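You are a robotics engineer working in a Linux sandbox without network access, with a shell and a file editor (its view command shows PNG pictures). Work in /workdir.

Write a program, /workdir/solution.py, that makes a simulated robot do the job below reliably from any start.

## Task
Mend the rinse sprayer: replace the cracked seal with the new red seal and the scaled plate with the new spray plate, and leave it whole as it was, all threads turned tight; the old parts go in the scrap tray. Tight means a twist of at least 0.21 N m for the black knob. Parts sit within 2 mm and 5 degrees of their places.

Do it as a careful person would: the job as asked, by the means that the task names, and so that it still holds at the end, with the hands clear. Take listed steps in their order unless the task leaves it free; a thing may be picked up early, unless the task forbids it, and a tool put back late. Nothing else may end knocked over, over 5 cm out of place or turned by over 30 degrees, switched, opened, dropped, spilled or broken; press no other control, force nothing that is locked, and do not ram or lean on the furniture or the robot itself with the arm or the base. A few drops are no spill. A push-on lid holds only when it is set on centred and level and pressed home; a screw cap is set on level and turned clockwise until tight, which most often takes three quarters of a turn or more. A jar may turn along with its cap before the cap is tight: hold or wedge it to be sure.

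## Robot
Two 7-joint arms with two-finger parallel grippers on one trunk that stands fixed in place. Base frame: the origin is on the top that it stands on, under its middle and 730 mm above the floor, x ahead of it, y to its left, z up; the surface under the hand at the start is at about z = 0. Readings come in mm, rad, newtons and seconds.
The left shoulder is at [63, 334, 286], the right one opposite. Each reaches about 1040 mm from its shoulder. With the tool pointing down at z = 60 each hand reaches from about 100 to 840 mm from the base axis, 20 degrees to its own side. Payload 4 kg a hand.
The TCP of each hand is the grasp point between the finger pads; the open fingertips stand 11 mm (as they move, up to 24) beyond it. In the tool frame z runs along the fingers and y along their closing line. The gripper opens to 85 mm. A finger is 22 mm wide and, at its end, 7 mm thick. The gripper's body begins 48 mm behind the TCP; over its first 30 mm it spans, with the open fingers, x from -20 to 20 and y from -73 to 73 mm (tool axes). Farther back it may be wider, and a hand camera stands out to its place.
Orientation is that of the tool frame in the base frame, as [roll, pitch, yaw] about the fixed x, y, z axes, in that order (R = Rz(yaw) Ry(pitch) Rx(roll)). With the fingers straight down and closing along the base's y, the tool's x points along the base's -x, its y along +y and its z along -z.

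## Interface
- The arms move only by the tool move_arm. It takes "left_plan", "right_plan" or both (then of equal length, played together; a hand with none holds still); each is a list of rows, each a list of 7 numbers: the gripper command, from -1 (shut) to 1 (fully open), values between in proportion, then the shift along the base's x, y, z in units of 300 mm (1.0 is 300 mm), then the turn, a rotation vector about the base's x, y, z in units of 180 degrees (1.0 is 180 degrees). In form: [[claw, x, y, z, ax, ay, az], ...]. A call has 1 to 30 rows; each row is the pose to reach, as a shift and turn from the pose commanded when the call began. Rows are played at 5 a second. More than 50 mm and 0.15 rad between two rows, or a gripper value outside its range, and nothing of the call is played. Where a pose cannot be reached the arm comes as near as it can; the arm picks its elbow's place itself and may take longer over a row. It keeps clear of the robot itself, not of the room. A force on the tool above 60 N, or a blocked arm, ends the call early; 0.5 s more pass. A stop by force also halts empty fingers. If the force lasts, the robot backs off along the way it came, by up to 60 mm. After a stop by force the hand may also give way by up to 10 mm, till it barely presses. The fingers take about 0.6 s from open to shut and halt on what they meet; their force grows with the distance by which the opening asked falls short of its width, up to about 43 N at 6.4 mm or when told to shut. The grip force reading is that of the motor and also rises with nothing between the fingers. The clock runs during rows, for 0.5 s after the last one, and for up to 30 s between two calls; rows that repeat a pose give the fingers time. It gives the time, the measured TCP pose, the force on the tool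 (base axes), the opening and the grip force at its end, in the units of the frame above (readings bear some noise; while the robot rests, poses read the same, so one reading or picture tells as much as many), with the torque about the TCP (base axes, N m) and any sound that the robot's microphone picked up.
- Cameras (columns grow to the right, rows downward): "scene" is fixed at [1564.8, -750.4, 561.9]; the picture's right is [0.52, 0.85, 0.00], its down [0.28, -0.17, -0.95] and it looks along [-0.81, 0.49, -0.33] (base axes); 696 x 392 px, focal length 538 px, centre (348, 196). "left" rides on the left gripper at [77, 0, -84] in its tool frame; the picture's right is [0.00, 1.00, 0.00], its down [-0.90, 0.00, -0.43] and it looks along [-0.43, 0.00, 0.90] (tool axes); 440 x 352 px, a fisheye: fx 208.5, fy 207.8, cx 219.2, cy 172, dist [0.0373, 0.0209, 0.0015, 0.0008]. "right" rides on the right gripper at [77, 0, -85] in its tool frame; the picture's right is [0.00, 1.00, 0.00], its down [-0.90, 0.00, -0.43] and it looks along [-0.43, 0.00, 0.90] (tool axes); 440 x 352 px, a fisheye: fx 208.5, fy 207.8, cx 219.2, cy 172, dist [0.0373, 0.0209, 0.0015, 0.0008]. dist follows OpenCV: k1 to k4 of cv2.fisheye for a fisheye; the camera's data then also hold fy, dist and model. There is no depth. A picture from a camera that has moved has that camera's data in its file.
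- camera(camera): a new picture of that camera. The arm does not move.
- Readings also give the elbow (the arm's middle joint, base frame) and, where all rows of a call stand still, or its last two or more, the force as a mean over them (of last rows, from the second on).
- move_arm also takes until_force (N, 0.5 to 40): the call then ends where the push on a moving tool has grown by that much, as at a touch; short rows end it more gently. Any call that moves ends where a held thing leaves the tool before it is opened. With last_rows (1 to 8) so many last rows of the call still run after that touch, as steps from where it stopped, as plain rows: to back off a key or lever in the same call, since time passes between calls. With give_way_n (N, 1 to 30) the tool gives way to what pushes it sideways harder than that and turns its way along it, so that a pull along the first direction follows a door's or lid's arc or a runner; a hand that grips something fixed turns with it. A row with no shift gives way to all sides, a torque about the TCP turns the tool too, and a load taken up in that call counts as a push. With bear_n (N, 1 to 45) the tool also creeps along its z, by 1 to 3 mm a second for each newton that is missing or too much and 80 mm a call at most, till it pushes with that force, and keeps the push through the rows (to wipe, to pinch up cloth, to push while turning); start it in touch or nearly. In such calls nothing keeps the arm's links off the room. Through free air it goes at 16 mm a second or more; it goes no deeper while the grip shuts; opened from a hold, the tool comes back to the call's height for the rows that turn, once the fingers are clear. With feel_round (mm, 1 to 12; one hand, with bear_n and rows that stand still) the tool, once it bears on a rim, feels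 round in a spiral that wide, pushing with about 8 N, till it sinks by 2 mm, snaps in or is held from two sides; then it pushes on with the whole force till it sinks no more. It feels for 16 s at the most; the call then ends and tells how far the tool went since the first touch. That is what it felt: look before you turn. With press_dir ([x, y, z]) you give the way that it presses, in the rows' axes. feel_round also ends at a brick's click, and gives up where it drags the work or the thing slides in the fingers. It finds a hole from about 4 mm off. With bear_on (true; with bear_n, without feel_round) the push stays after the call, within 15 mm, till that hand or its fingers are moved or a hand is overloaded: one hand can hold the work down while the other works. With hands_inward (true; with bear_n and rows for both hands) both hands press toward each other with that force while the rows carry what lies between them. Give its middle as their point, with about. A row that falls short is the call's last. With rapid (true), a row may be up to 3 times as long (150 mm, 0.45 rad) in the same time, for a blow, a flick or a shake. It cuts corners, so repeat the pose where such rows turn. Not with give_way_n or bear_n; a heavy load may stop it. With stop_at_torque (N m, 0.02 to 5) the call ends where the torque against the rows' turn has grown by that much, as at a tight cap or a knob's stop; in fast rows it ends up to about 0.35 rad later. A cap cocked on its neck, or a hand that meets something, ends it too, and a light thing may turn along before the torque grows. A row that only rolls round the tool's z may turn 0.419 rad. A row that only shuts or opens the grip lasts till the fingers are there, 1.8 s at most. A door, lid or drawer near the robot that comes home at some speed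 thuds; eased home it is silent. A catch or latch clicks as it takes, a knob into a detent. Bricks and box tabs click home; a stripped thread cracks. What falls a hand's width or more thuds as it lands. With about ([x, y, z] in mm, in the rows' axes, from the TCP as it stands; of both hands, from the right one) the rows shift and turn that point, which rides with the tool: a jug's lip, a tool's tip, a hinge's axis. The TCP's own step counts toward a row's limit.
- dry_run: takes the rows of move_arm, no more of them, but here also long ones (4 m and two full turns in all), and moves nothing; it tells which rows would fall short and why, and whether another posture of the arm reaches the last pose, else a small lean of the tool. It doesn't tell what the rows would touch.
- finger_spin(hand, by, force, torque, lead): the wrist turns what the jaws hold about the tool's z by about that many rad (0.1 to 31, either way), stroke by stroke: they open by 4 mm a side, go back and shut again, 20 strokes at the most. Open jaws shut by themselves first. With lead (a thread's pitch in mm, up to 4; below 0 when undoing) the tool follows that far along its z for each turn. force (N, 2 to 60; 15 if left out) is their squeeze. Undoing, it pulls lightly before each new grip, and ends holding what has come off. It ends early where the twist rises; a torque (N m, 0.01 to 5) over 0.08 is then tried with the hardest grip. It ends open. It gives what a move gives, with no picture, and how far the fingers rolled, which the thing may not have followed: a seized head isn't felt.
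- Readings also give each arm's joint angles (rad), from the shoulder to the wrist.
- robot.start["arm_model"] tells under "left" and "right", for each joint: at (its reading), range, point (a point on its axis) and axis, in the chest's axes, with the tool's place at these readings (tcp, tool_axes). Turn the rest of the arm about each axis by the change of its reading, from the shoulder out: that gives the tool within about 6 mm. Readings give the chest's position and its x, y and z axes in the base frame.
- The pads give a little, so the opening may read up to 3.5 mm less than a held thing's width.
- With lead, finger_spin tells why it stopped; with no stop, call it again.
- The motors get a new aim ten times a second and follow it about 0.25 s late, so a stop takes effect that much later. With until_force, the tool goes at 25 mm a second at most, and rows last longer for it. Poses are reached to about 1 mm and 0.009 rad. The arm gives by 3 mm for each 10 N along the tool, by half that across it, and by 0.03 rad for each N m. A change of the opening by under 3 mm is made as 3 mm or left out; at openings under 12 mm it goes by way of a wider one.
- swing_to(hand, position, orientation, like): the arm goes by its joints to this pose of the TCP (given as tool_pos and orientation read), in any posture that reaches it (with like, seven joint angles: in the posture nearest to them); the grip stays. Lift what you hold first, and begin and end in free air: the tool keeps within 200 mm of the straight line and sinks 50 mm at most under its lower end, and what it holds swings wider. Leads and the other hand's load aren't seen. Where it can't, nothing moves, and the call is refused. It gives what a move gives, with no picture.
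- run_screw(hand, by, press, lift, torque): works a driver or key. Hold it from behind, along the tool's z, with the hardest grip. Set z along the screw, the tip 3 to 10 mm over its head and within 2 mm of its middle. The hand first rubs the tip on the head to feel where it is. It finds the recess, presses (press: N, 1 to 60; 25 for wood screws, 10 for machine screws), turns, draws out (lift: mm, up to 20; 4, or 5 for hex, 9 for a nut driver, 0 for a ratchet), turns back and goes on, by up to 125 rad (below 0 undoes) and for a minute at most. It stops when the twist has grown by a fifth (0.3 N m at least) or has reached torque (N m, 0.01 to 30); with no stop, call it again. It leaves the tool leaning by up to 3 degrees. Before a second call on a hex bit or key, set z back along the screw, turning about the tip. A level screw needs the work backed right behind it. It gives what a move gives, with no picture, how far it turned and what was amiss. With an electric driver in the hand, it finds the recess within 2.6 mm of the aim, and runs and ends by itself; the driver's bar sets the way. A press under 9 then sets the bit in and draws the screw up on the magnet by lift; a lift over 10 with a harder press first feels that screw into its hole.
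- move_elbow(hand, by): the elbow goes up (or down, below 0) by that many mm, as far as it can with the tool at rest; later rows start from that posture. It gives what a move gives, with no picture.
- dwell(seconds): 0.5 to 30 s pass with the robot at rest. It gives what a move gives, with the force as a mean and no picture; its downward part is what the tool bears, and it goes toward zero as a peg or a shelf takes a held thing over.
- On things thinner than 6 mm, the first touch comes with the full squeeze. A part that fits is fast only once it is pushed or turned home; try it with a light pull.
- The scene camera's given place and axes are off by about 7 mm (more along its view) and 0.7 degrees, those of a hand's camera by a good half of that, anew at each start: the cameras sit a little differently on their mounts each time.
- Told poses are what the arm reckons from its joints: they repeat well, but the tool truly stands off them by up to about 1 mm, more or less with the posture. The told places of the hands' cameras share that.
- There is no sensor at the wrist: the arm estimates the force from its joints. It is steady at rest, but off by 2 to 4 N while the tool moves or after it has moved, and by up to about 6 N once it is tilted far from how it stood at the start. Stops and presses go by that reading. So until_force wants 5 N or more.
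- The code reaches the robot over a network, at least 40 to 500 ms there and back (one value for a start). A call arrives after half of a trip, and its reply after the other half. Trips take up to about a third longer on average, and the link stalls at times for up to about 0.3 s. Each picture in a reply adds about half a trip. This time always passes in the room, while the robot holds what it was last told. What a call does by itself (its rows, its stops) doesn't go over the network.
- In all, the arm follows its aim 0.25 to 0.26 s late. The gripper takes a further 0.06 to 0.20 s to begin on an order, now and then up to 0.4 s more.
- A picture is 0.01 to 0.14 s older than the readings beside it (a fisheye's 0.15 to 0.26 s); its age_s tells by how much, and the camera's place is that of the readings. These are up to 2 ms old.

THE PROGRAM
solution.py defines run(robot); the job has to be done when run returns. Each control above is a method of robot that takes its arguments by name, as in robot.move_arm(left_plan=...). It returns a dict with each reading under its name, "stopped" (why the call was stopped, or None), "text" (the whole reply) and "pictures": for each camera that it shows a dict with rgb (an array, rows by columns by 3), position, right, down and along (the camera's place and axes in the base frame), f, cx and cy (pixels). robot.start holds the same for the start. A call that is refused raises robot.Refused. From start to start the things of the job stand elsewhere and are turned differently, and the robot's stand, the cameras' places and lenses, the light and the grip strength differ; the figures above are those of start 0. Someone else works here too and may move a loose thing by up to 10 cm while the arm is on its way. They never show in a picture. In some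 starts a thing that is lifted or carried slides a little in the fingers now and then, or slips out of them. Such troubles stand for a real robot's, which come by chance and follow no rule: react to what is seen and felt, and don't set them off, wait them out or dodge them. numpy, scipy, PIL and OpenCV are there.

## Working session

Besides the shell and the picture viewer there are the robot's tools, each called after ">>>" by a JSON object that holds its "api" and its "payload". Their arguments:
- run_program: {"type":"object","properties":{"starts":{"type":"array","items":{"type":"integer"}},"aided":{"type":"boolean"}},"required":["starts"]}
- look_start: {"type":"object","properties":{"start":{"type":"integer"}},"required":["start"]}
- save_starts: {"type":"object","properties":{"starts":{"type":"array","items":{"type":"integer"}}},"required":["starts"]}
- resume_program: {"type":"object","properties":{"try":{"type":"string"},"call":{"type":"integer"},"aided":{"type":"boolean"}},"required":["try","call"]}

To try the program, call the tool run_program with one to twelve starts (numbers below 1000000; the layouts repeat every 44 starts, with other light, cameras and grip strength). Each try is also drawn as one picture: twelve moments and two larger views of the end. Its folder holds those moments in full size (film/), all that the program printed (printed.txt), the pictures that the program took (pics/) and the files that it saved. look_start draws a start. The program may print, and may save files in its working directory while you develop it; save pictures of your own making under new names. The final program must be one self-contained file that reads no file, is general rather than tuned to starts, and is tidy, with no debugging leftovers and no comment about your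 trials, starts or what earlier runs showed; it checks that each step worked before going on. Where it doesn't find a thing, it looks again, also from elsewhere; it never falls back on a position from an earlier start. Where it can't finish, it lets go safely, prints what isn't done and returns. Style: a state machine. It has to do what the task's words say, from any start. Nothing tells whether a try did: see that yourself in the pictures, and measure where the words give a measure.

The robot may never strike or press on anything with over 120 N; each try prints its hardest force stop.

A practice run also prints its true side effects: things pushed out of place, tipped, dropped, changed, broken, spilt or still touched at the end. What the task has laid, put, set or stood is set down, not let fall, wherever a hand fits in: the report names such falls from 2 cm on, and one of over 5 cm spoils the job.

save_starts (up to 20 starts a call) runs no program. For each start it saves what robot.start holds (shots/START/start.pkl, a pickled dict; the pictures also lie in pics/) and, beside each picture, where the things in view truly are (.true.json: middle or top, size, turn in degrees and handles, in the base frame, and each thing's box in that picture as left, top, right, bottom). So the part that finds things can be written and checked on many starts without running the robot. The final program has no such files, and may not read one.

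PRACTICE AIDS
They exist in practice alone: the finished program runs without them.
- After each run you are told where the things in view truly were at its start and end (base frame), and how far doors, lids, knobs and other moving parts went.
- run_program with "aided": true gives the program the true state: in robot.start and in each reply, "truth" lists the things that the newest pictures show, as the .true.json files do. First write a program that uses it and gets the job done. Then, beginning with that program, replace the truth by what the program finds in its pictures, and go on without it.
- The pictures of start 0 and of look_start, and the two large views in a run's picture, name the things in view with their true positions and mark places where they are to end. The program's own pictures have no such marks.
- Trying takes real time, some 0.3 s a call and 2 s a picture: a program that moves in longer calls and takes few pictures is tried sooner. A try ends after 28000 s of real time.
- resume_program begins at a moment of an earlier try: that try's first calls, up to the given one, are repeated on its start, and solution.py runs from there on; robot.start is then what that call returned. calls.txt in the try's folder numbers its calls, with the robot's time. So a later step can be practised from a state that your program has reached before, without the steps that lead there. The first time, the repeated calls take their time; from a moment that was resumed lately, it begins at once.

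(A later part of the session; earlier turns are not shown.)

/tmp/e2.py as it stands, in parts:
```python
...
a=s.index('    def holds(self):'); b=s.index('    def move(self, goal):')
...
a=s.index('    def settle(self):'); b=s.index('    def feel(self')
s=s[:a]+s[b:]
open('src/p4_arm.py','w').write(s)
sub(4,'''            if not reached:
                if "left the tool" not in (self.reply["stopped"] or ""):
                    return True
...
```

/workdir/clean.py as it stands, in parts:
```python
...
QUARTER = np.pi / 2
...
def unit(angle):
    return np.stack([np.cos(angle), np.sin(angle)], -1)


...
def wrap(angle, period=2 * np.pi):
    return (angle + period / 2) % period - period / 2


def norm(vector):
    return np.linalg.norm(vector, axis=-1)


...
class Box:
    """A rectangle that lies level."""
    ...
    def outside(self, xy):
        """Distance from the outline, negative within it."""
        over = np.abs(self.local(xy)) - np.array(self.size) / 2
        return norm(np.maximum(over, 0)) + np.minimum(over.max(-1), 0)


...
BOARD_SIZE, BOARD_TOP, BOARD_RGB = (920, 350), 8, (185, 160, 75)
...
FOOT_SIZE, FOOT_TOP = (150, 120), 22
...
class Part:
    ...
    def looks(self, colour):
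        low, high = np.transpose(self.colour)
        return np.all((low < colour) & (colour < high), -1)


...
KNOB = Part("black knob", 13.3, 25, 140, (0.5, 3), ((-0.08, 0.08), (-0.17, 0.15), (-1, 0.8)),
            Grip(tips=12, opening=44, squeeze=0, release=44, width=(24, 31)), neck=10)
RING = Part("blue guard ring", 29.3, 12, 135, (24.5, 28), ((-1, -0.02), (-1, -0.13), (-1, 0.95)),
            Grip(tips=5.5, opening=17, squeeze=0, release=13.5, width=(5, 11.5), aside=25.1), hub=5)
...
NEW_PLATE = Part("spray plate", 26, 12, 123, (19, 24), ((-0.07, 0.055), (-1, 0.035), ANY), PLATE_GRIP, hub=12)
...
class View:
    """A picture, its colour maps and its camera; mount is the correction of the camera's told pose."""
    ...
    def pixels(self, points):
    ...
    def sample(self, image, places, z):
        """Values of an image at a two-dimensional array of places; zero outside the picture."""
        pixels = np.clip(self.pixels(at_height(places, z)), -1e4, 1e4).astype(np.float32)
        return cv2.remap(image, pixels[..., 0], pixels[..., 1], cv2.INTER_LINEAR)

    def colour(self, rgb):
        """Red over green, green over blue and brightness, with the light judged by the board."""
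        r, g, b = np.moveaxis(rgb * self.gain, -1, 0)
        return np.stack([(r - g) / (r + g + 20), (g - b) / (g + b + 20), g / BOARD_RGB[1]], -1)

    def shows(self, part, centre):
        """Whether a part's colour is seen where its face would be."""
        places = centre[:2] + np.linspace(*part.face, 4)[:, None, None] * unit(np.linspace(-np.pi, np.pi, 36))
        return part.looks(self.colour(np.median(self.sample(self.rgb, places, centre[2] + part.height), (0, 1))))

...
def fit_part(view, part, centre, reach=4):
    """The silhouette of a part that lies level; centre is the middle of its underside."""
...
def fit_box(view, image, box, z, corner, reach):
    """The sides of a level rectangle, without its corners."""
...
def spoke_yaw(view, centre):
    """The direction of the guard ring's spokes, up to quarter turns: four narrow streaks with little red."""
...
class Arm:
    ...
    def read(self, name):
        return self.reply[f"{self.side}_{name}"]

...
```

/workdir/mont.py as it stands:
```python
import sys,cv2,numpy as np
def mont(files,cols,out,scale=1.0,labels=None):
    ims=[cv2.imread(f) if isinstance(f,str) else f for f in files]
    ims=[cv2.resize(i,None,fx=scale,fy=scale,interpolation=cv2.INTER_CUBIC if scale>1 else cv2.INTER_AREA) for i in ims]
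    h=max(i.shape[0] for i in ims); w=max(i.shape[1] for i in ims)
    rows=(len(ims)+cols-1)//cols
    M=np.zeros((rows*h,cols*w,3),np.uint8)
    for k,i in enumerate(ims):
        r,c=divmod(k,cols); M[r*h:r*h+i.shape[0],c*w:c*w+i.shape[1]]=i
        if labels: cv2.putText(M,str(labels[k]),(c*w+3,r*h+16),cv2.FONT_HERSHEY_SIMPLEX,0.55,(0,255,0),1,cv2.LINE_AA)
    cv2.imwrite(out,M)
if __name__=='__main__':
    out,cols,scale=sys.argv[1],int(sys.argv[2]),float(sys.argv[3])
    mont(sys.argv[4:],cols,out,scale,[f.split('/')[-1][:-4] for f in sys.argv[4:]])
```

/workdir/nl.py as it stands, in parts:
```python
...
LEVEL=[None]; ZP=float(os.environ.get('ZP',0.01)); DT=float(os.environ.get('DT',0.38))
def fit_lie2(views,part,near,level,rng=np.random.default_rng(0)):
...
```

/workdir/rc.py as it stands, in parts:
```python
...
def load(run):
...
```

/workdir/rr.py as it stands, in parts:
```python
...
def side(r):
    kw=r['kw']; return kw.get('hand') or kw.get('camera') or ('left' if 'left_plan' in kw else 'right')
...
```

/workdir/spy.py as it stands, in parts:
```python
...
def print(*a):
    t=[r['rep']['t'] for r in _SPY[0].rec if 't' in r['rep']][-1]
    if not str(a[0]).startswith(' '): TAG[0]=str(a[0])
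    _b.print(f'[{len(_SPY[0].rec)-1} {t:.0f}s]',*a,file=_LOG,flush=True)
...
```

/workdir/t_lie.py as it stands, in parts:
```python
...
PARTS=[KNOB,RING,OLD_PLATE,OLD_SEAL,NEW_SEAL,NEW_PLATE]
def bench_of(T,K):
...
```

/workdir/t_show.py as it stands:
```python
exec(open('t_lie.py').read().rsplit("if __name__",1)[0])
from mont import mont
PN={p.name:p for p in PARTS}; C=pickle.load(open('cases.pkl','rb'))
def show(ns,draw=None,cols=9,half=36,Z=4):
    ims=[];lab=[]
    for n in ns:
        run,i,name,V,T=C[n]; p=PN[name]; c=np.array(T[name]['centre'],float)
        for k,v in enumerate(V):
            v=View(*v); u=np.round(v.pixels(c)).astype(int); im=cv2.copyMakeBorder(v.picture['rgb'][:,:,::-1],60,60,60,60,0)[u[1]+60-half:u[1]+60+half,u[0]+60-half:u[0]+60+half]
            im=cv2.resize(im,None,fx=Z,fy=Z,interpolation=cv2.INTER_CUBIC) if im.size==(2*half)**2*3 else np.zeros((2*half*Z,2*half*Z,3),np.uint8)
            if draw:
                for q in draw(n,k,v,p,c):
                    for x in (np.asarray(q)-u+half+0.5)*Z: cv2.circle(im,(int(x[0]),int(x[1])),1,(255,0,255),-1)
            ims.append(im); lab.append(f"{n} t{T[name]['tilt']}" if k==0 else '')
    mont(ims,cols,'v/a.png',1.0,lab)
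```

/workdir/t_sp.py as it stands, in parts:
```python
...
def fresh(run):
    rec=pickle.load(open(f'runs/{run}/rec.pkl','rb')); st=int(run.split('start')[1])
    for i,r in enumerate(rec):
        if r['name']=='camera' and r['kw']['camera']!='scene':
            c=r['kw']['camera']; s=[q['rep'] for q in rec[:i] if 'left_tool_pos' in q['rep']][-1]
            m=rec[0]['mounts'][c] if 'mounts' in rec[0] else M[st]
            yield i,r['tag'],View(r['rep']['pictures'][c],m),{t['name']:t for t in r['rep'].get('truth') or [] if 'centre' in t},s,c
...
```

```bash
cd /workdir && grep -n "" runs/017_start221/calls.txt | sed -n '178,215p' | cut -c1-130; ls runs/017_start221/pics | grep png | tr '\n' ' '; cat runs/017_start221/pics/$(ls runs/017_start221/pics | grep json | tail -1)
```

```text
178:178 630.9 s finger_spin
179:179 632.1 s move_arm
180:180 678.8 s finger_spin
181:181 680.0 s move_arm
182:182 727.6 s finger_spin
183:183 728.8 s move_arm
184:184 757.4 s finger_spin
185:185 758.6 s move_arm
186:186 770.7 s finger_spin
187:187 771.9 s move_arm
188:188 773.3 s move_arm
189:189 773.4 s camera
190:190 774.7 s move_arm
191:191 774.8 s camera
192:192 776.5 s move_arm
193:193 779.1 s move_arm
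194:194 779.2 s camera
195:195 780.4 s move_arm
196:196 832.9 s finger_spin
197:197 834.1 s move_arm
198:198 887.9 s finger_spin
199:199 889.1 s move_arm
200:200 943.4 s finger_spin
201:201 944.6 s move_arm
202:202 1000.1 s finger_spin
203:203 1001.3 s move_arm
204:204 1023.2 s finger_spin
205:205 1025.3 s move_arm
206:206 1029.9 s move_arm
207:207 1034.5 s move_arm
208:208 1034.6 s camera
209:209 1036.5 s move_arm
210:210 1038.7 s move_arm
211:211 1040.7 s move_arm
212:212 1044.7 s move_arm
213:213 1045.8 s move_arm
214:214 1047.0 s move_arm
215:215 1048.8 s move_arm
000_left.png 000_right.png 000_scene.png 008_left.png 010_left.png 013_left.png 016_left.png 018_left.png 020_left.png 023_left.png 025_left.png 029_left.png 048_left.png 058_left.png 060_left.png 064_left.png 068_left.png 078_left.png 080_left.png 083_left.png 088_left.png 099_left.png 101_left.png 103_left.png 106_left.png 111_left.png 121_left.png 124_left.png 128_left.png 133_left.png 143_left.png 145_left.png 149_left.png 155_left.png 164_left.png 166_left.png 171_left.png 176_left.png 183_left.png 185_left.png 190_left.png 195_left.png 217_left.png 219_left.png 222_left.png 240_left.png 249_left.png 251_left.png 255_left.png 259_left.png 266_left.png 268_left.png 272_left.png 277_left.png 297_left.png 299_left.png 301_left.png 303_left.png {"position": [878.4, 202.2, 312.8], "right": [-0.1521, -0.9883, 0.0034], "down": [-0.9872, 0.152, 0.0494], "along": [-0.0493, 0.0042, -0.9988], "f": 208.5, "cx": 219.2, "cy": 172.0, "fy": 207.8, "dist": [0.0373, 0.0209, 0.0015, 0.0008], "model": "fisheye", "age_s": 0.178}
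```

```bash
cd /workdir && cat > t_fp.py <<'E'
exec(open('t_nl.py').read().split("if __name__")[0])
def fp(n):
    run,i,name,V,T=C[n]; t=T[name]; c=np.array(t['centre'],float); rng=np.random.default_rng(n)
    p=[KNOB,RING,NEW_PLATE][n%3]; b=bench_of({},dict(T)); LEVEL[0]=lambda xy:8+0*xy[:,0]
    views=[View(*v) for v in V]
    for _ in range(500):
        near=c+[*rng.uniform(-110,110,2),0]
        if all(norm(near[:2]-q['centre'][:2])>75 for k,q in T.items() if k in PN and q['centre'][2]<100) and (min(abs(b.foot.outside(near[:2])),abs(b.tray.outside(near[:2])))<15): break
    else: return p.name,-1,0
    x,s=fit_lie2(views,p,near,8,rng); return p.name,s,np.degrees(x[3])
from multiprocessing import Pool
with Pool(2) as P: res=P.map(fp,range(len(C)))
for p in(KNOB,RING,NEW_PLATE): print(p.name,sorted([(round(s,2),round(t)) for n,s,t in res if n==p.name and s>-1])[::-1][:14])
E
OMP_NUM_THREADS=1 KR=13.5 python3 t_fp.py | sed 's/np.float64//g'
```

```text
black knob [((0.11), 129), ((0.1), 116), ((0.1), 105), ((0.07), 75), ((0.06), 83), ((0.05), 123), ((0.05), 82), ((0.04), 74), ((0.03), 108), ((0.03), 70), ((0.02), 105), ((0.02), 97), ((0.02), 89), ((0.02), 84)]
blue guard ring [((0.24), 88), ((0.23), 96), ((0.23), 89), ((0.21), 98), ((0.2), 84), ((0.2), 70), ((0.19), 61), ((0.15), 98), ((0.11), 100), ((0.1), 79), ((0.1), 74), ((0.1), 71), ((0.1), 48), ((0.09), 106)]
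spray plate [((0.28), 62), ((0.27), 115), ((0.27), 104), ((0.25), 106), ((0.25), 73), ((0.24), 84), ((0.23), 109), ((0.21), 91), ((0.21), 74), ((0.21), 70), ((0.2), 67), ((0.2), 66), ((0.19), 79), ((0.18), 85)]
```

```bash
cd /workdir && cat > un.py <<'E'
# pictures of an unaided try
exec(''.join(open(f'src/{f}.py').read() for f in('p1_head','p2_view','p3_bench','p4_arm')))
import json,glob,sys
def pic(f):
    d=json.load(open(f[:-4]+'.json')); d={k:np.array(v) if isinstance(v,list) else v for k,v in d.items()}; d['rgb']=cv2.imread(f)[:,:,::-1].copy(); return d
E
cat > t_c.py <<'E'
exec(open('un.py').read())
import re
S={220:(655,-242,-11),221:(630,267,-148),222:(426,36,103),223:(519,54,27),224:(515,58,23),225:(447,-2,94),226:(609,210,129),227:(443,-41,62),228:(478,-13,130),229:(486,173,71),230:(570,240,-153),231:(494,-88,111)}
for st,(x,y,w) in S.items():
    o=[]
    for f in sorted(glob.glob(f'runs/017_start{st}/pics/*_[lr]*.png'))[3:]:
        v=View(pic(f))
        if norm(v.place[:2]-[x,y])>15 or abs(v.place[2]-289)>8: continue
        c=np.array([x,y,135.]); r=fit_part(v,RING,c,8); c[:2]=r.centre
        if not v.shows(RING,c): continue
        foot=fit_box(v,-v.yellow,Box(np.array([x,y],float),np.radians(w),FOOT_SIZE),22,6,9)
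        o.append(f"{f.split('/')[-1][:3]}:{np.degrees(wrap(spoke_yaw(v,c)-foot.yaw,QUARTER)):.1f}")
    print(st,*o)
E
python3 t_c.py
```

```text
220 011:0.3 014:0.5 024:-0.1 027:0.2 062:0.5
221 010:-0.5 013:-0.5 023:-0.5 025:0.6 060:0.3 183:-1.5 195:-1.7 219:-2.2 277:-0.7
222 011:0.3 014:0.2 024:0.3 031:-0.4 034:-0.0 044:0.1 049:0.2 084:0.4 209:-1.3 223:-1.4 246:-2.1
223 011:0.1 014:0.1 024:-0.7 031:0.7 034:-0.3 044:-0.1 047:0.0 082:0.0 231:-0.9 242:-1.0 267:-1.9
224 011:0.3 013:-0.5 023:0.3 030:0.3 032:-0.1 042:0.1 044:0.1 079:0.4 232:0.1 246:0.2 268:-0.7
225 011:0.2 013:-0.1 023:0.4 030:-0.3 032:0.3 042:-0.6 044:0.2 079:0.0 202:-0.5 214:-0.3 236:-1.3
226 010:-0.2 013:-0.2 023:0.3 025:-0.3 060:-0.3 182:-0.9 194:-1.0 218:-1.8
227 011:0.1 014:-0.7 024:-0.2 029:-0.6 032:0.1 042:-1.0 049:0.3 084:0.3 208:-0.7 219:-0.7 242:-1.2
228 013:9.4 023:-11.1 030:0.6 033:-0.3 043:-0.2 046:0.1 081:0.2 229:-1.2 252:-1.9
229 010:0.0 012:0.8 022:-0.1 024:-0.7 059:0.1 178:-1.6 190:-1.9 212:-2.7
230 010:-0.3 013:0.5 023:-0.3 026:-0.5 061:0.1 183:-0.6 195:-0.6 217:-1.1
231 009:0.0 011:-0.3 022:0.2 029:-0.3 031:-0.1 042:0.0 045:-0.2 080:0.1 207:0.2 218:0.2 241:-0.7
```

```bash
cd /workdir && cat > t_d.py <<'E'
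exec(open('t_c.py').read().split("for st,")[0])
from mont import mont
ims=[];lab=[]
for st,(x,y,w) in S.items():
    o=[]
    for f in sorted(glob.glob(f'runs/017_start{st}/pics/*_[lr]*.png'))[3:]:
        v=View(pic(f))
        if norm(v.place[:2]-[x,y])>15 or abs(v.place[2]-289)>8: continue
        c=np.array([x,y,135.]); r=fit_part(v,RING,c,8); c[:2]=r.centre
        if not v.shows(RING,c): continue
        last=(f,v,c)
    f,v,c=last
    if st==221: f='runs/017_start221/pics/219_left.png'; v=View(pic(f)); c[:2]=fit_part(v,RING,c,8).centre
    o=[]
    for face in((0.5,3),(5,11)):
        places=c[:2]+np.linspace(*face,4)[:,None,None]*unit(np.linspace(-np.pi,np.pi,36))
        o.append(np.round(v.colour(np.median(v.sample(v.rgb,places,165),(0,1))),2))
    print(st,*o)
    u=np.round(v.pixels(c+[0,0,20])).astype(int); ims.append(cv2.resize(v.picture['rgb'][u[1]-60:u[1]+60,u[0]-60:u[0]+60,::-1],None,fx=2,fy=2)); lab.append(str(st))
mont(ims,6,'v/a.png',1.0,lab)
E
python3 t_d.py
```

```text
220 [ 0.   -0.02  1.21] [-0.07 -0.17  0.42]
221 [0.06 0.04 0.37] [0.06 0.04 0.39]
222 [-0.01 -0.07  0.57] [-0.01 -0.06  0.61]
223 [-0.   -0.    0.45] [-0.   -0.01  0.45]
224 [-0.   -0.02  0.43] [-0.01 -0.02  0.44]
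225 [ 0.   -0.05  0.54] [-0.   -0.05  0.56]
226 [ 0.   -0.01  0.45] [ 0.01 -0.02  0.48]
227 [ 0.   -0.05  0.53] [ 0.   -0.04  0.57]
228 [-0.01 -0.03  0.46] [-0.   -0.03  0.52]
229 [ 0.   -0.06  0.6 ] [ 0.   -0.06  0.63]
230 [0.03 0.01 0.4 ] [0.04 0.01 0.43]
231 [-0.   -0.04  0.53] [-0.   -0.04  0.59]
```

View /workdir/v/a.png

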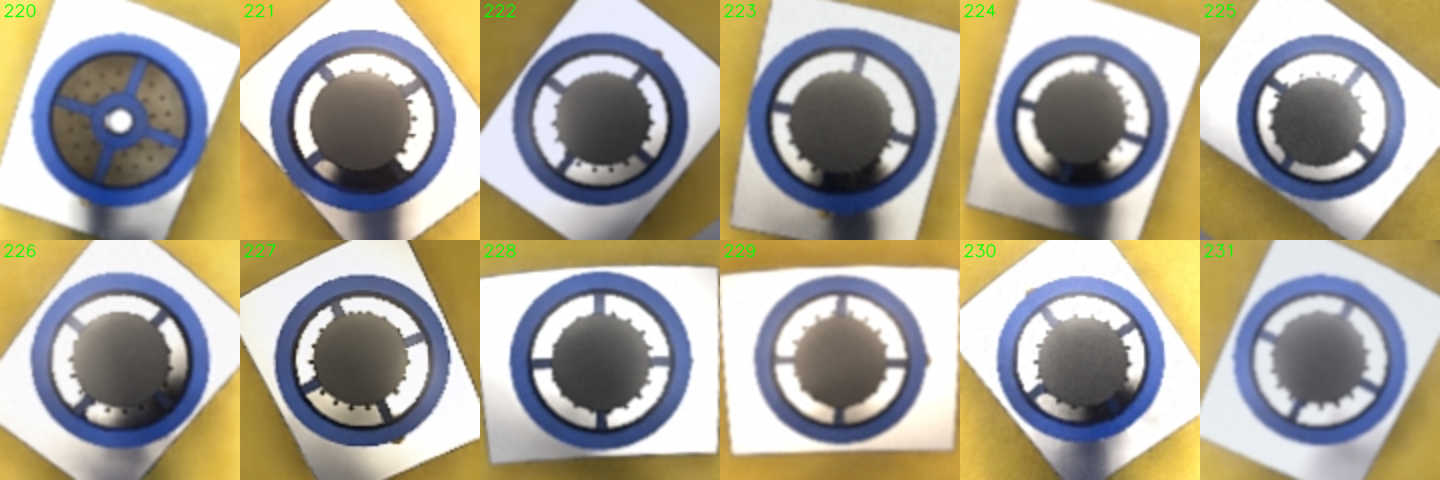

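```bash
cd /workdir && cat > t_d.py <<'E'
exec(open('un.py').read())
for n in (217,219,222):
    v=View(pic(f'runs/017_start221/pics/{n}_left.png')); c=np.array([630,267,135.]); c[:2]=fit_part(v,RING,c,8).centre
    foot=fit_box(v,-v.yellow,Box(c[:2],np.radians(-148),FOOT_SIZE),22,6,9)
    places=c[:2]+np.linspace(.5,3,4)[:,None,None]*unit(np.linspace(-np.pi,np.pi,36))
    print(n,v.place,np.round(v.colour(np.median(v.sample(v.rgb,places,165),(0,1))),3),v.gain,np.degrees(wrap(spoke_yaw(v,c)-foot.yaw,QUARTER)),v.shows(RING,c),foot.support)
from mont import mont
mont([cv2.imread(f'runs/017_start221/pics/{n}_left.png') for n in(217,219)],2,'v/a.png',1.5,['217','219'])
E
python3 t_d.py
```

```text
217 [630.  267.4 289.4] [0.097 0.041 0.38 ] [0.7271516  0.63819231 0.62645695] -2.109511813373957 False 0.9375
219 [629.5 267.5 289.8] [0.059 0.036 0.373] [0.72777416 0.70029364 0.69283987] -2.2409428801734945 True 0.9375
222 [705.7 259.5 260.3] [ 0.005 -0.104  0.072] [0.75758713 0.75698697 0.80515996] 30.07650119867281 True 0.7604166666666666
```

View /workdir/v/a.png

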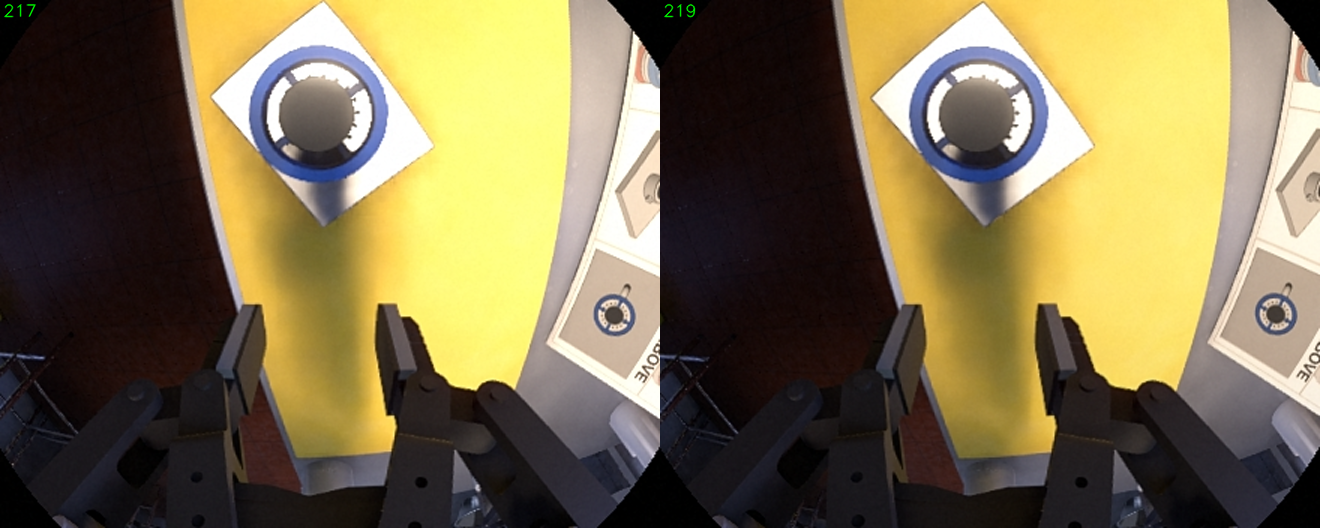

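```bash
cd /workdir && cat > t_col.py <<'E'
exec(open('t_lie.py').read().rsplit("if __name__",1)[0])
def gains(v):
    lit=v.rgb[v.board>0.8]
    if len(lit)<=500: return [np.ones(3)]*3
    g0=BOARD_RGB/np.median(lit,0); G=np.median(lit[:,1])
    ok=lit[lit[:,0]<242]
    if len(ok)<200: return [g0]*3
    m=np.median(ok,0); g1=BOARD_RGB/m*m[1]/G
    top=ok[ok[:,1]>=np.percentile(ok[:,1],60)]; m=np.median(top,0); g2=BOARD_RGB/m*m[1]/G
    return g0,g1,g2
def one(f):
    run=f.split('/')[1]; out=[]
    for i,tag,v,T,s,h in fresh(run):
        if i>330: break
        if not 280<v.place[2]<345 and not tag.startswith('survey'): continue
        G=None
        for p in PARTS:
            t=T.get(p.name)
            if not t or 8<t['tilt']<172: continue
            c=np.array(t['centre'],float)-[0,0,p.height/2]
            if norm(c[:2]-v.place[:2])>(200 if c[2]<30 else 20) or c[2]>150 or 30<c[2]<100: continue
            if any(q is not p and q.name in T and norm(np.array(T[q.name]['centre'][:2])-c[:2])<30 and T[q.name]['centre'][2]>t['centre'][2] and not(q is KNOB and p is RING) for q in PARTS): continue
            if p is KNOB and t['tilt']>8: continue
            places=c[:2]+np.linspace(*p.face,4)[:,None,None]*unit(np.linspace(-np.pi,np.pi,36))
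            if v.sample(v.free,places,c[2]+p.height).min()<1: continue
            G=G or gains(v); rgb=np.median(v.sample(v.rgb,places,c[2]+p.height),(0,1)); cols=[]
            for g in G: v.gain=g; cols.append(v.colour(rgb))
            out.append((p.name,run,i,c[2]>100,np.array(cols),np.mean(v.rgb[v.board>0.8][:,0]>242)))
    return out
from multiprocessing import Pool
with Pool(2) as P: R=sum(P.map(one,sorted(glob.glob('runs/01[1-6]*/rec.pkl'))),[])
pickle.dump(R,open('col.pkl','wb'))
E
time OMP_NUM_THREADS=1 python3 t_col.py; cat > t_col2.py <<'E'
exec(open('t_lie.py').read().rsplit("if __name__",1)[0])
R=pickle.load(open('col.pkl','rb')); np.set_printoptions(precision=2,suppress=True,linewidth=200)
print(np.percentile([r[5] for r in R],[50,90,99,100]))
for p in PARTS:
    A=np.array([r[4] for r in R if r[0]==p.name]); print(p.name,len(A),p.colour)
    for k in range(3): print('  ',k,*[np.percentile(A[:,k,j],[0,1,50,99,100]) for j in range(3)],'miss',(~p.looks(A[:,k])).sum())
E
python3 t_col2.py
```

```text
[0.   0.5  0.76 0.87]
black knob 979 ((-0.08, 0.08), (-0.17, 0.15), (-1, 0.8))
   0 [-0.27 -0.02 -0.    0.04  0.44] [-0.39 -0.11 -0.04  0.    0.11] [0.09 0.16 0.43 0.64 0.66] miss 8
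   1 [-0.27 -0.03 -0.    0.03  0.44] [-0.39 -0.11 -0.05 -0.    0.1 ] [0.09 0.16 0.43 0.64 0.66] miss 8
   2 [-0.27 -0.02  0.    0.04  0.45] [-0.4  -0.12 -0.04  0.02  0.1 ] [0.09 0.16 0.43 0.64 0.66] miss 7
blue guard ring 955 ((-1, -0.02), (-1, -0.13), (-1, 0.95))
   0 [-0.17 -0.16 -0.11 -0.05 -0.04] [-0.35 -0.33 -0.25 -0.17 -0.14] [0.23 0.32 0.56 0.73 0.8 ] miss 0
   1 [-0.17 -0.16 -0.11 -0.06 -0.05] [-0.35 -0.33 -0.25 -0.18 -0.15] [0.23 0.32 0.56 0.73 0.8 ] miss 0
   2 [-0.17 -0.16 -0.11 -0.05 -0.05] [-0.35 -0.33 -0.25 -0.17 -0.15] [0.23 0.32 0.56 0.73 0.8 ] miss 0
scaled plate 307 ((-1, 0.08), (0.015, 0.18), (0.6, 9))
   0 [-0.01 -0.01  0.04  0.06  0.1 ] [0.01 0.04 0.07 0.11 0.11] [0.34 0.35 0.88 1.08 1.13] miss 13
   1 [-0.01 -0.01  0.04  0.05  0.09] [0.01 0.03 0.07 0.11 0.11] [0.34 0.35 0.88 1.08 1.13] miss 12
   2 [-0.01 -0.    0.04  0.06  0.1 ] [-0.01  0.02  0.07  0.11  0.12] [0.34 0.35 0.88 1.08 1.13] miss 13
cracked seal 186 ((0.055, 0.2), (-1, 0.15), (-1, 0.62))
   0 [0.07 0.08 0.1  0.12 0.12] [-0.01  0.    0.03  0.08  0.13] [0.21 0.29 0.36 0.46 0.46] miss 0
   1 [0.07 0.07 0.1  0.12 0.12] [-0.02  0.    0.03  0.07  0.13] [0.21 0.29 0.36 0.46 0.46] miss 0
   2 [0.07 0.08 0.11 0.13 0.14] [-0.02 -0.    0.03  0.1   0.11] [0.21 0.29 0.36 0.46 0.46] miss 0
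red seal 424 ((0.2, 1), (-9, 9), (-9, 9))
   0 [0.16 0.29 0.37 0.42 0.43] [-0.1  -0.    0.08  0.13  0.17] [0.29 0.32 0.44 0.55 0.58] miss 1
   1 [0.16 0.29 0.37 0.42 0.43] [-0.1   0.    0.08  0.13  0.15] [0.29 0.32 0.44 0.55 0.58] miss 1
   2 [0.16 0.29 0.37 0.42 0.43] [-0.09 -0.01  0.08  0.15  0.16] [0.29 0.32 0.44 0.55 0.58] miss 1
spray plate 896 ((-0.07, 0.055), (-1, 0.035), (-9, 9))
   0 [-0.11 -0.08 -0.    0.03  0.11] [-0.26 -0.22 -0.04  0.03  0.05] [0.35 0.45 0.98 1.91 2.09] miss 23
   1 [-0.11 -0.08 -0.    0.03  0.11] [-0.26 -0.22 -0.04  0.03  0.05] [0.35 0.45 0.98 1.91 2.09] miss 24
   2 [-0.11 -0.08  0.    0.03  0.12] [-0.28 -0.23 -0.04  0.04  0.06] [0.35 0.45 0.98 1.91 2.09] miss 30
real	0m17.022s
user	0m27.363s
sys	0m3.465s
```

```bash
cd /workdir && cat rj.py; cat > t_q.py <<'E'
from rr import *
import glob
np.set_printoptions(precision=1,suppress=True,linewidth=200)
for f in sorted(glob.glob('runs/01[56]*/rec.pkl')):
    run=f.split('/')[1]; rec=R(run); o=run[1:3]+' '+run[9:]
    for h in('left','right'):
        Q=[(i,*r['rep'][h+'_joint angles'],r['rep'][h+'_elbow'][2]) for i,r in enumerate(rec) if i>3 and r['name']=='move_arm' and side(r)==h]
        if len(Q)<20: continue
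        Q=np.array(Q); bad=Q[(np.abs(Q[:,1])>1.8)|(np.abs(Q[:,3])>1.8),0]
        o+=f" {h[0]} max|q| {np.abs(Q[:,1:8]).max(0)} minel {Q[:,8].min():.0f} first {bad[:1]}"
    print(o)
E
python3 t_q.py; python3 - <<'E'
import pickle
s=pickle.load(open('/workdir/shots/0/start.pkl','rb')); print([j['range'] for j in s['arm_model']['left']['joints']] if 'joints' in s['arm_model']['left'] else s['arm_model']['left'])
E
```

```text
from rr import *
run=sys.argv[1]; rec=R(run)
for i in range(int(sys.argv[2]),int(sys.argv[3])+1):
    r=rec[i]; rep=r['rep']; h=side(r)
    if h+'_tool_pos' not in rep: continue
    from scipy.spatial.transform import Rotation
    M=Rotation.from_euler('xyz',rep[h+'_orientation']).as_matrix(); x,y,z=M.T
    ex=[f"{k}:{v}" for k,v in rep.items() if 'reach' in k or 'short' in k or 'itself' in k]
    T=''.join(f" |{[int(c) for c in t['centre']]}t{t['tilt']}" for t in rep.get('truth') or [] if 'centre' in t and any(n in t['name'] for n in sys.argv[4:]))
    print(f"{i} {r['name'][:4]} {h[0]} p{[round(c) for c in rep[h+'_tool_pos']]} h{np.arctan2(y[0],-y[1]):.2f} l{np.arctan2(x[2],-z[2]):.2f} q{[round(q,1) for q in rep[h+'_joint angles']]} e{[round(c) for c in rep[h+'_elbow']]} w{rep[h+'_grip_width']:.0f}{T} {(rep['stopped'] or '')[15:95]} {' '.join(ex)[:110]}".replace(', ',','))
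15 132 r max|q| [0.4 1.2 0.7 2.3 0.5 1.7 2.9] minel 454 first []
15 133 l max|q| [0.5 1.2 0.7 2.1 0.5 1.6 2.8] minel 426 first []
15 135 l max|q| [0.7 0.7 0.7 2.  0.4 1.6 1.7] minel 600 first [] r max|q| [0.8 1.2 0.8 2.3 0.6 1.6 2.8] minel 437 first []
15 136 l max|q| [0.7 1.  0.6 2.  0.4 1.6 1.7] minel 523 first [] r max|q| [0.8 1.2 0.8 2.3 0.6 1.6 2.8] minel 440 first []
15 138 l max|q| [1.  1.2 0.8 2.3 0.7 1.6 3. ] minel 417 first []
15 142 l max|q| [0.7 1.  1.  2.3 0.6 1.7 3. ] minel 501 first []
15 145 l max|q| [0.6 1.3 0.7 2.2 0.5 1.7 2.9] minel 415 first []
15 147 r max|q| [0.6 1.2 0.9 2.3 0.6 1.6 3. ] minel 451 first []
15 150 l max|q| [0.8 1.  0.7 1.7 0.5 1.8 1.7] minel 498 first [] r max|q| [0.7 1.1 0.9 2.  0.6 1.6 2.9] minel 492 first []
15 161 l max|q| [1.4 0.9 1.3 1.9 0.7 1.6 2.9] minel 536 first []
15 165 r max|q| [0.6 1.2 0.8 2.3 0.6 1.8 2.8] minel 432 first []
15 171 r max|q| [0.8 1.2 0.9 2.3 0.7 1.7 3. ] minel 434 first []
16 176 r max|q| [1.8 1.6 1.6 2.4 1.7 2.1 2.9] minel 264 first [337.]
16 177 l max|q| [2.  1.7 2.4 2.4 2.3 1.8 3. ] minel 242 first [253.]
16 179 l max|q| [1.8 1.1 2.2 2.  1.1 1.9 2.7] minel 479 first [342.] r max|q| [0.8 1.1 1.6 2.3 1.1 1.8 2.8] minel 480 first []
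16 181 l max|q| [1.3 1.7 1.8 2.3 1.  2.  1.9] minel 240 first [121.] r max|q| [1.4 1.2 1.1 2.5 1.3 1.9 3. ] minel 432 first []
16 183 l max|q| [3.1 1.6 2.4 2.4 1.4 2.  3.1] minel 291 first [361.] r max|q| [0.8 1.1 1.1 2.1 0.7 1.8 3. ] minel 495 first []
16 185 l max|q| [3.1 1.2 2.4 2.3 1.3 1.9 3. ] minel 445 first [325.] r max|q| [1.  1.1 0.8 2.1 0.7 2.  1.8] minel 493 first []
16 186 l max|q| [3.1 1.7 2.6 2.5 1.5 2.  3.1] minel 233 first [120.]
16 187 l max|q| [1.3 1.8 1.9 2.4 1.1 2.1 1.8] minel 178 first [181.] r max|q| [1.1 1.2 1.2 2.3 0.9 2.  3. ] minel 451 first []
16 192 l max|q| [1.9 1.7 1.7 2.4 2.  1.8 3. ] minel 221 first [133.]
16 200 r max|q| [1.7 1.9 1.9 2.5 2.1 2.1 3. ] minel 144 first [425.]
16 205 l max|q| [2.8 1.4 2.  2.1 1.  2.1 3. ] minel 373 first [480.] r max|q| [1.9 1.  2.4 2.3 1.  1.8 2. ] minel 495 first [544.]
16 208 l max|q| [0.8 1.1 0.8 2.1 0.5 1.8 1.8] minel 494 first [] r max|q| [1.1 1.  1.5 2.4 0.7 1.8 2.8] minel 506 first []
{'at': [0.58399, 0.46251, -0.10612, 0.97896, 0.04695, 1.701, 2.46894], 'range': [[-3.05433, 3.05433], [-2.19911, 2.19911], [-3.05433, 3.05433], [0.03491, 2.53073], [-3.05433, 3.05433], [-2.04204, 2.04204], [-3.05433, 3.05433]], 'point': [[60.0, 330.0, -128.3], [63.0, 334.5, 0.0], [144.8, 288.1, 188.3], [219.1, 231.4, 376.9], [376.7, 97.6, 404.5], [458.7, 32.1, 418.4], [458.7, 31.7, 251.0]], 'axis': [[0.0, 0.0, -1.0], [0.5513, 0.8343, 0.0], [0.3722, -0.246, 0.895], [0.6273, 0.7773, -0.0473], [0.7753, -0.6178, 0.1311], [0.6232, 0.782, -0.0007], [0.0006, -0.0013, -1.0]], 'slides': [False, False, False, False, False, False, False], 'tcp': [458.8, 31.5, 108.9], 'tool_axes': [[-1.0, 0.0003, -0.0006], [0.0003, 1.0, -0.0013], [0.0006, -0.0013, -1.0]]}
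```

```bash
cd /workdir && cat > t_q2.py <<'E'
from rr import *
import glob
from scipy.spatial.transform import Rotation
for f in sorted(glob.glob('runs/01[1-6]*/rec.pkl')):
    run=f.split('/')[1]; rec=R(run); prev=None
    for i,r in enumerate(rec):
        if r['name']!='move_arm': continue
        h=side(r); rep=r['rep']; x,y,z=Rotation.from_euler('xyz',rep[h+'_orientation']).as_matrix().T
        lean=np.arctan2(x[2],-z[2]); p=np.array(rep[h+'_tool_pos']); sh=np.array([60,330 if h=='left' else -330,286])
        if lean>0.75 and p[2]<90 and rec[i+1]['name']=='move_arm' and rec[i+1]['rep'][h+'_grip_width']>rep[h+'_grip_width']+4 and (prev is None or i>prev+5):
            prev=i; az=np.arctan2(*(p-sh)[1::-1]); hd=np.arctan2(y[0],-y[1]); w=p-309.5*z
            e=np.array(rep[h+'_elbow']); q=rep[h+'_joint angles']
            print(run[1:3],run[9:],i,h[0],f"d{np.hypot(*(p-sh)[:2]):.0f} turn{(hd-az+np.pi)%(2*np.pi)-np.pi:+.1f} l{lean:.2f} span{np.linalg.norm(w-sh):.0f} ez{e[2]:.0f} q1 {q[0]:.1f} q3 {q[2]:.1f} q5 {q[4]:.1f} q6 {q[5]:.1f}",r['tag'][-5:])
E
python3 t_q2.py | head -70
```

```text
16 176 295 r d524 turn-0.7 l1.20 span372 ez293 q1 1.7 q3 1.0 q5 -0.6 q6 -0.3  knob
16 176 340 r d524 turn-0.7 l1.20 span373 ez264 q1 1.8 q3 1.1 q5 -0.3 q6 -0.2  knob
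16 177 249 l d380 turn-0.8 l1.20 span304 ez301 q1 -1.5 q3 -1.0 q5 -0.9 q6 0.1  knob
16 177 300 l d381 turn-0.8 l1.20 span318 ez247 q1 -1.6 q3 -1.0 q5 0.6 q6 0.0  knob
16 181 117 l d482 turn-0.6 l1.02 span328 ez426 q1 -0.8 q3 -0.7 q5 0.8 q6 -0.5  knob
16 181 162 l d478 turn-0.7 l1.21 span339 ez240 q1 -1.1 q3 -1.0 q5 0.3 q6 -0.3  knob
16 183 193 l d494 turn-0.7 l1.20 span347 ez291 q1 -0.9 q3 -1.0 q5 0.7 q6 -0.3 plate
16 186 617 l d309 turn-0.8 l1.39 span310 ez233 q1 1.4 q3 2.4 q5 -0.3 q6 0.3  ring
16 187 177 l d453 turn-0.7 l1.39 span338 ez182 q1 -1.2 q3 -1.0 q5 1.1 q6 -0.2  ring
16 187 467 l d434 turn-0.8 l1.17 span347 ez263 q1 -0.8 q3 -1.0 q5 0.6 q6 0.0  knob
16 192 129 l d346 turn-0.8 l1.39 span323 ez223 q1 -1.6 q3 -0.8 q5 -0.4 q6 0.3  ring
16 192 516 l d470 turn-0.6 l0.76 span326 ez575 q1 -0.2 q3 0.2 q5 -2.0 q6 0.8 plate
16 200 282 r d584 turn+0.6 l1.21 span418 ez454 q1 -0.3 q3 0.2 q5 -2.1 q6 1.3  knob
16 200 330 r d580 turn+0.6 l1.20 span418 ez266 q1 -1.1 q3 -1.1 q5 0.5 q6 -0.2  knob
16 200 421 r d414 turn+0.7 l1.39 span314 ez147 q1 -1.6 q3 -1.0 q5 0.4 q6 -0.1  ring
16 200 700 r d414 turn+0.7 l1.39 span315 ez146 q1 -1.6 q3 -1.0 q5 0.5 q6 -0.1  ring
16 205 123 l d467 turn-1.9 l1.20 span644 ez373 q1 -0.3 q3 -0.1 q5 -0.6 q6 1.7 plate
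```

```bash
cd /workdir && python3 rj.py 016_start177 340 362 scaled | cut -c1-260; cat t_plan.py
```

```text
341 move l p[767,223,205] h-0.12 l0.18 q[0.3,1.0,0.4,0.7,-0.3,1.4,0.1] e[400,248,520] w65 |[791,221,29]t40  
342 move l p[781,222,79] h-0.12 l0.17 q[0.3,1.1,0.3,0.8,-0.3,1.1,0.1] e[427,241,472] w65 |[791,221,29]t40  
343 move l p[781,221,45] h-0.12 l0.17 q[0.3,1.1,0.3,0.8,-0.4,1.1,0.1] e[433,234,456] w65 |[791,221,29]t40  
344 move l p[781,221,46] h-0.12 l0.17 q[0.3,1.1,0.3,0.8,-0.4,1.1,0.1] e[433,235,456] w51 |[791,221,29]t40  
345 move l p[782,221,80] h-0.12 l0.17 q[0.3,1.1,0.4,0.8,-0.3,1.1,0.1] e[426,237,471] w51 |[791,222,64]t40  
346 move l p[758,224,231] h-0.12 l0.17 q[0.3,0.9,0.4,0.6,-0.3,1.4,0.1] e[392,251,531] w51 |[768,225,214]t40  
347 move l p[836,207,204] h-0.15 l0.38 q[0.2,1.0,0.3,0.6,-0.3,1.1,0.1] e[408,247,507] w51 |[849,208,190]t52  
349 move l p[832,210,204] h0.10 l0.27 q[0.2,1.2,0.5,0.0,-0.4,1.6,-0.3] e[454,261,417] w51 |[843,213,189]t45  left hand out of reach,approached as far as the arm can:row 7 (row 7: joint 4 at its end (1 is at the shoulde
350 move l p[830,210,204] h0.13 l0.27 q[0.2,1.3,0.5,0.0,-0.5,1.6,-0.3] e[454,258,415] w51 |[841,213,188]t45  left hand out of reach,approached as far as the arm can:row 3 (row 3: joint 4 at its end (1 is at the shoulde
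351 move l p[827,211,203] h0.17 l0.26 q[0.2,1.2,0.6,0.0,-0.5,1.6,-0.3] e[454,258,415] w51 |[838,214,188]t45  left hand out of reach,approached as far as the arm can:row 3 (row 3: joint 4 at its end (1 is at the shoulde
352 move l p[826,212,203] h0.20 l0.25 q[0.2,1.2,0.6,0.0,-0.5,1.6,-0.4] e[454,257,415] w51 |[836,215,187]t45  left hand out of reach,approached as far as the arm can:row 3 (row 3: joint 4 at its end (1 is at the shoulde
353 move l p[823,213,202] h0.23 l0.24 q[0.2,1.2,0.7,0.0,-0.6,1.6,-0.4] e[453,256,416] w51 |[833,216,186]t44  left hand out of reach,approached as far as the arm can:row 3 (row 3: joint 4 at its end (1 is at the shoulde
354 move l p[821,213,202] h0.26 l0.24 q[0.2,1.2,0.7,0.0,-0.6,1.6,-0.4] e[454,255,415] w51 |[831,217,186]t44  left hand out of reach,approached as far as the arm can:row 3 (row 3: joint 4 at its end (1 is at the shoulde
355 move l p[838,206,204] h-0.16 l0.40 q[0.3,1.0,0.6,0.6,-0.6,1.2,0.2] e[407,220,497] w51 |[851,206,191]t53  
357 move l p[835,209,204] h0.10 l0.28 q[0.2,1.2,0.7,0.1,-0.7,1.6,-0.2] e[453,256,418] w51 |[846,211,189]t46  left hand out of reach,approached as far as the arm can:row 7 (row 7: joint 4 at its end (1 is at the shoulde
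358 move l p[832,209,204] h0.13 l0.27 q[0.2,1.3,0.8,0.0,-0.7,1.6,-0.3] e[454,256,414] w51 |[844,212,188]t46  left hand out of reach,approached as far as the arm can:row 3 (row 3: joint 4 at its end (1 is at the shoulde
359 move l p[830,210,203] h0.16 l0.27 q[0.2,1.2,0.9,0.0,-0.8,1.6,-0.3] e[454,256,414] w51 |[841,213,188]t45  left hand out of reach,approached as far as the arm can:row 3 (row 3: joint 4 at its end (1 is at the shoulde
360 move l p[828,210,202] h0.19 l0.26 q[0.2,1.2,0.9,0.0,-0.8,1.6,-0.4] e[454,255,414] w51 |[839,213,187]t45  left hand out of reach,approached as far as the arm can:row 3 (row 3: joint 4 at its end (1 is at the shoulde
361 move l p[826,211,202] h0.22 l0.25 q[0.2,1.3,1.0,0.0,-0.9,1.6,-0.4] e[454,254,413] w51 |[836,214,186]t45  left hand out of reach,approached as far as the arm can:row 3 (row 3: joint 4 at its end (1 is at the shoulde
362 move l p[823,212,201] h0.25 l0.25 q[0.2,1.3,1.0,0.0,-0.9,1.6,-0.4] e[454,253,413] w51 |[833,215,186]t44  left hand out of reach,approached as far as the arm can:row 3 (row 3: joint 4 at its end (1 is at the shoulde
import pickle,json,time
exec(open('clean.py').read())
np.set_printoptions(precision=0,suppress=True,linewidth=200)
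def truth(st):
    T={}
    for c in('scene','left','right'):
        j=json.load(open(f'shots/{st}/pics/000_{c}.true.json')); j=j if isinstance(j,list) else j.get('things') or list(j.values())[0]
        T.update({t['name']:t for t in j})
    return T
xy=lambda t:np.array((t.get('centre') or t['top'])[:2],float)
class R: pass
def setup(st):
    T=truth(st); r=R(); r.start=pickle.load(open(f'shots/{st}/start.pkl','rb')); j=Job(r); b=j.bench
    yaw=np.radians(T['scrap tray']['yaw']); b.tray=Box(xy(T['scrap tray']),yaw,TRAY_SIZE); b.board=Box(b.tray.centre+300*unit(yaw),yaw,BOARD_SIZE)
    b.leaflet_side=np.sign(b.board.local(xy(T['sprayer leaflet']))[1]); b.foot=Box(xy(T['rinse sprayer']),np.radians(T['rinse sprayer']['yaw']),FOOT_SIZE)
    for p in(NEW_SEAL,NEW_PLATE):
        if p.name in T: b.lying[p]=at_height(xy(T[p.name]),8)
    return j,b,yaw
if __name__=='__main__':
  for st in range(44):
    j,b,yaw=setup(st)
    o=[st,round(np.degrees(yaw))]; t0=time.time()
    def sd(centres,costs):
        part=j.arm.hold.part
        pose,c=plan_resting(b,j.arm,centres,costs); b.lying[part]=c; j.arm.hold=None
        o.append(f"{part.name.split()[-1][:2]}:{j.arm.side[0]}{j.arm.distance(c):.0f}/{norm(c[:2]-(b.tray if part in(OLD_PLATE,OLD_SEAL) else b.foot).centre):.0f}/t{pose.heading-j.arm.azimuth(c):.1f}/l{pose.lean}")
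    j.set_down=sd; j.look_at_sprayer=j.look_at_tray=lambda:None; j.look_at_part=j.look_in_tray=lambda p:None; b.find_part=lambda *a:True; j.take_arm=lambda *a:None
    class V:
        board=None
        def sample(s,im,p,z): return np.ones(p.shape[:2])
    for a in j.arms: a.look_down=lambda *k:V()
    try:
        j.arm=j.nearest(b.foot.centre)
        for p in(KNOB,RING): j.arm.hold=Hold(p,p.grip); j.set_aside(p)
        j.arm=j.nearest(b.foot.centre,b.tray.centre)
        for p in(OLD_PLATE,OLD_SEAL): j.arm.hold=Hold(p,p.grip); j.scrap(p)
        for p in(NEW_SEAL,NEW_PLATE,RING,KNOB):
            if p not in b.lying: continue
            a=j.nearest(b.lying[p],b.foot.centre); h,pose=plan_taking(b,a,p,p.grip,UPRIGHT,0.3 if p is RING else None); c=b.lying.pop(p)
            if pose.lean or abs(pose.heading-a.azimuth(c))>1: o.append(f"{p.name[:3]}:{a.side[0]}{a.distance(c):.0f}/t{pose.heading-a.azimuth(c):.1f}/l{pose.lean}")
    except Trouble as e: o.append(str(e))
    print(*o,'%.1fs'%(time.time()-t0))
```

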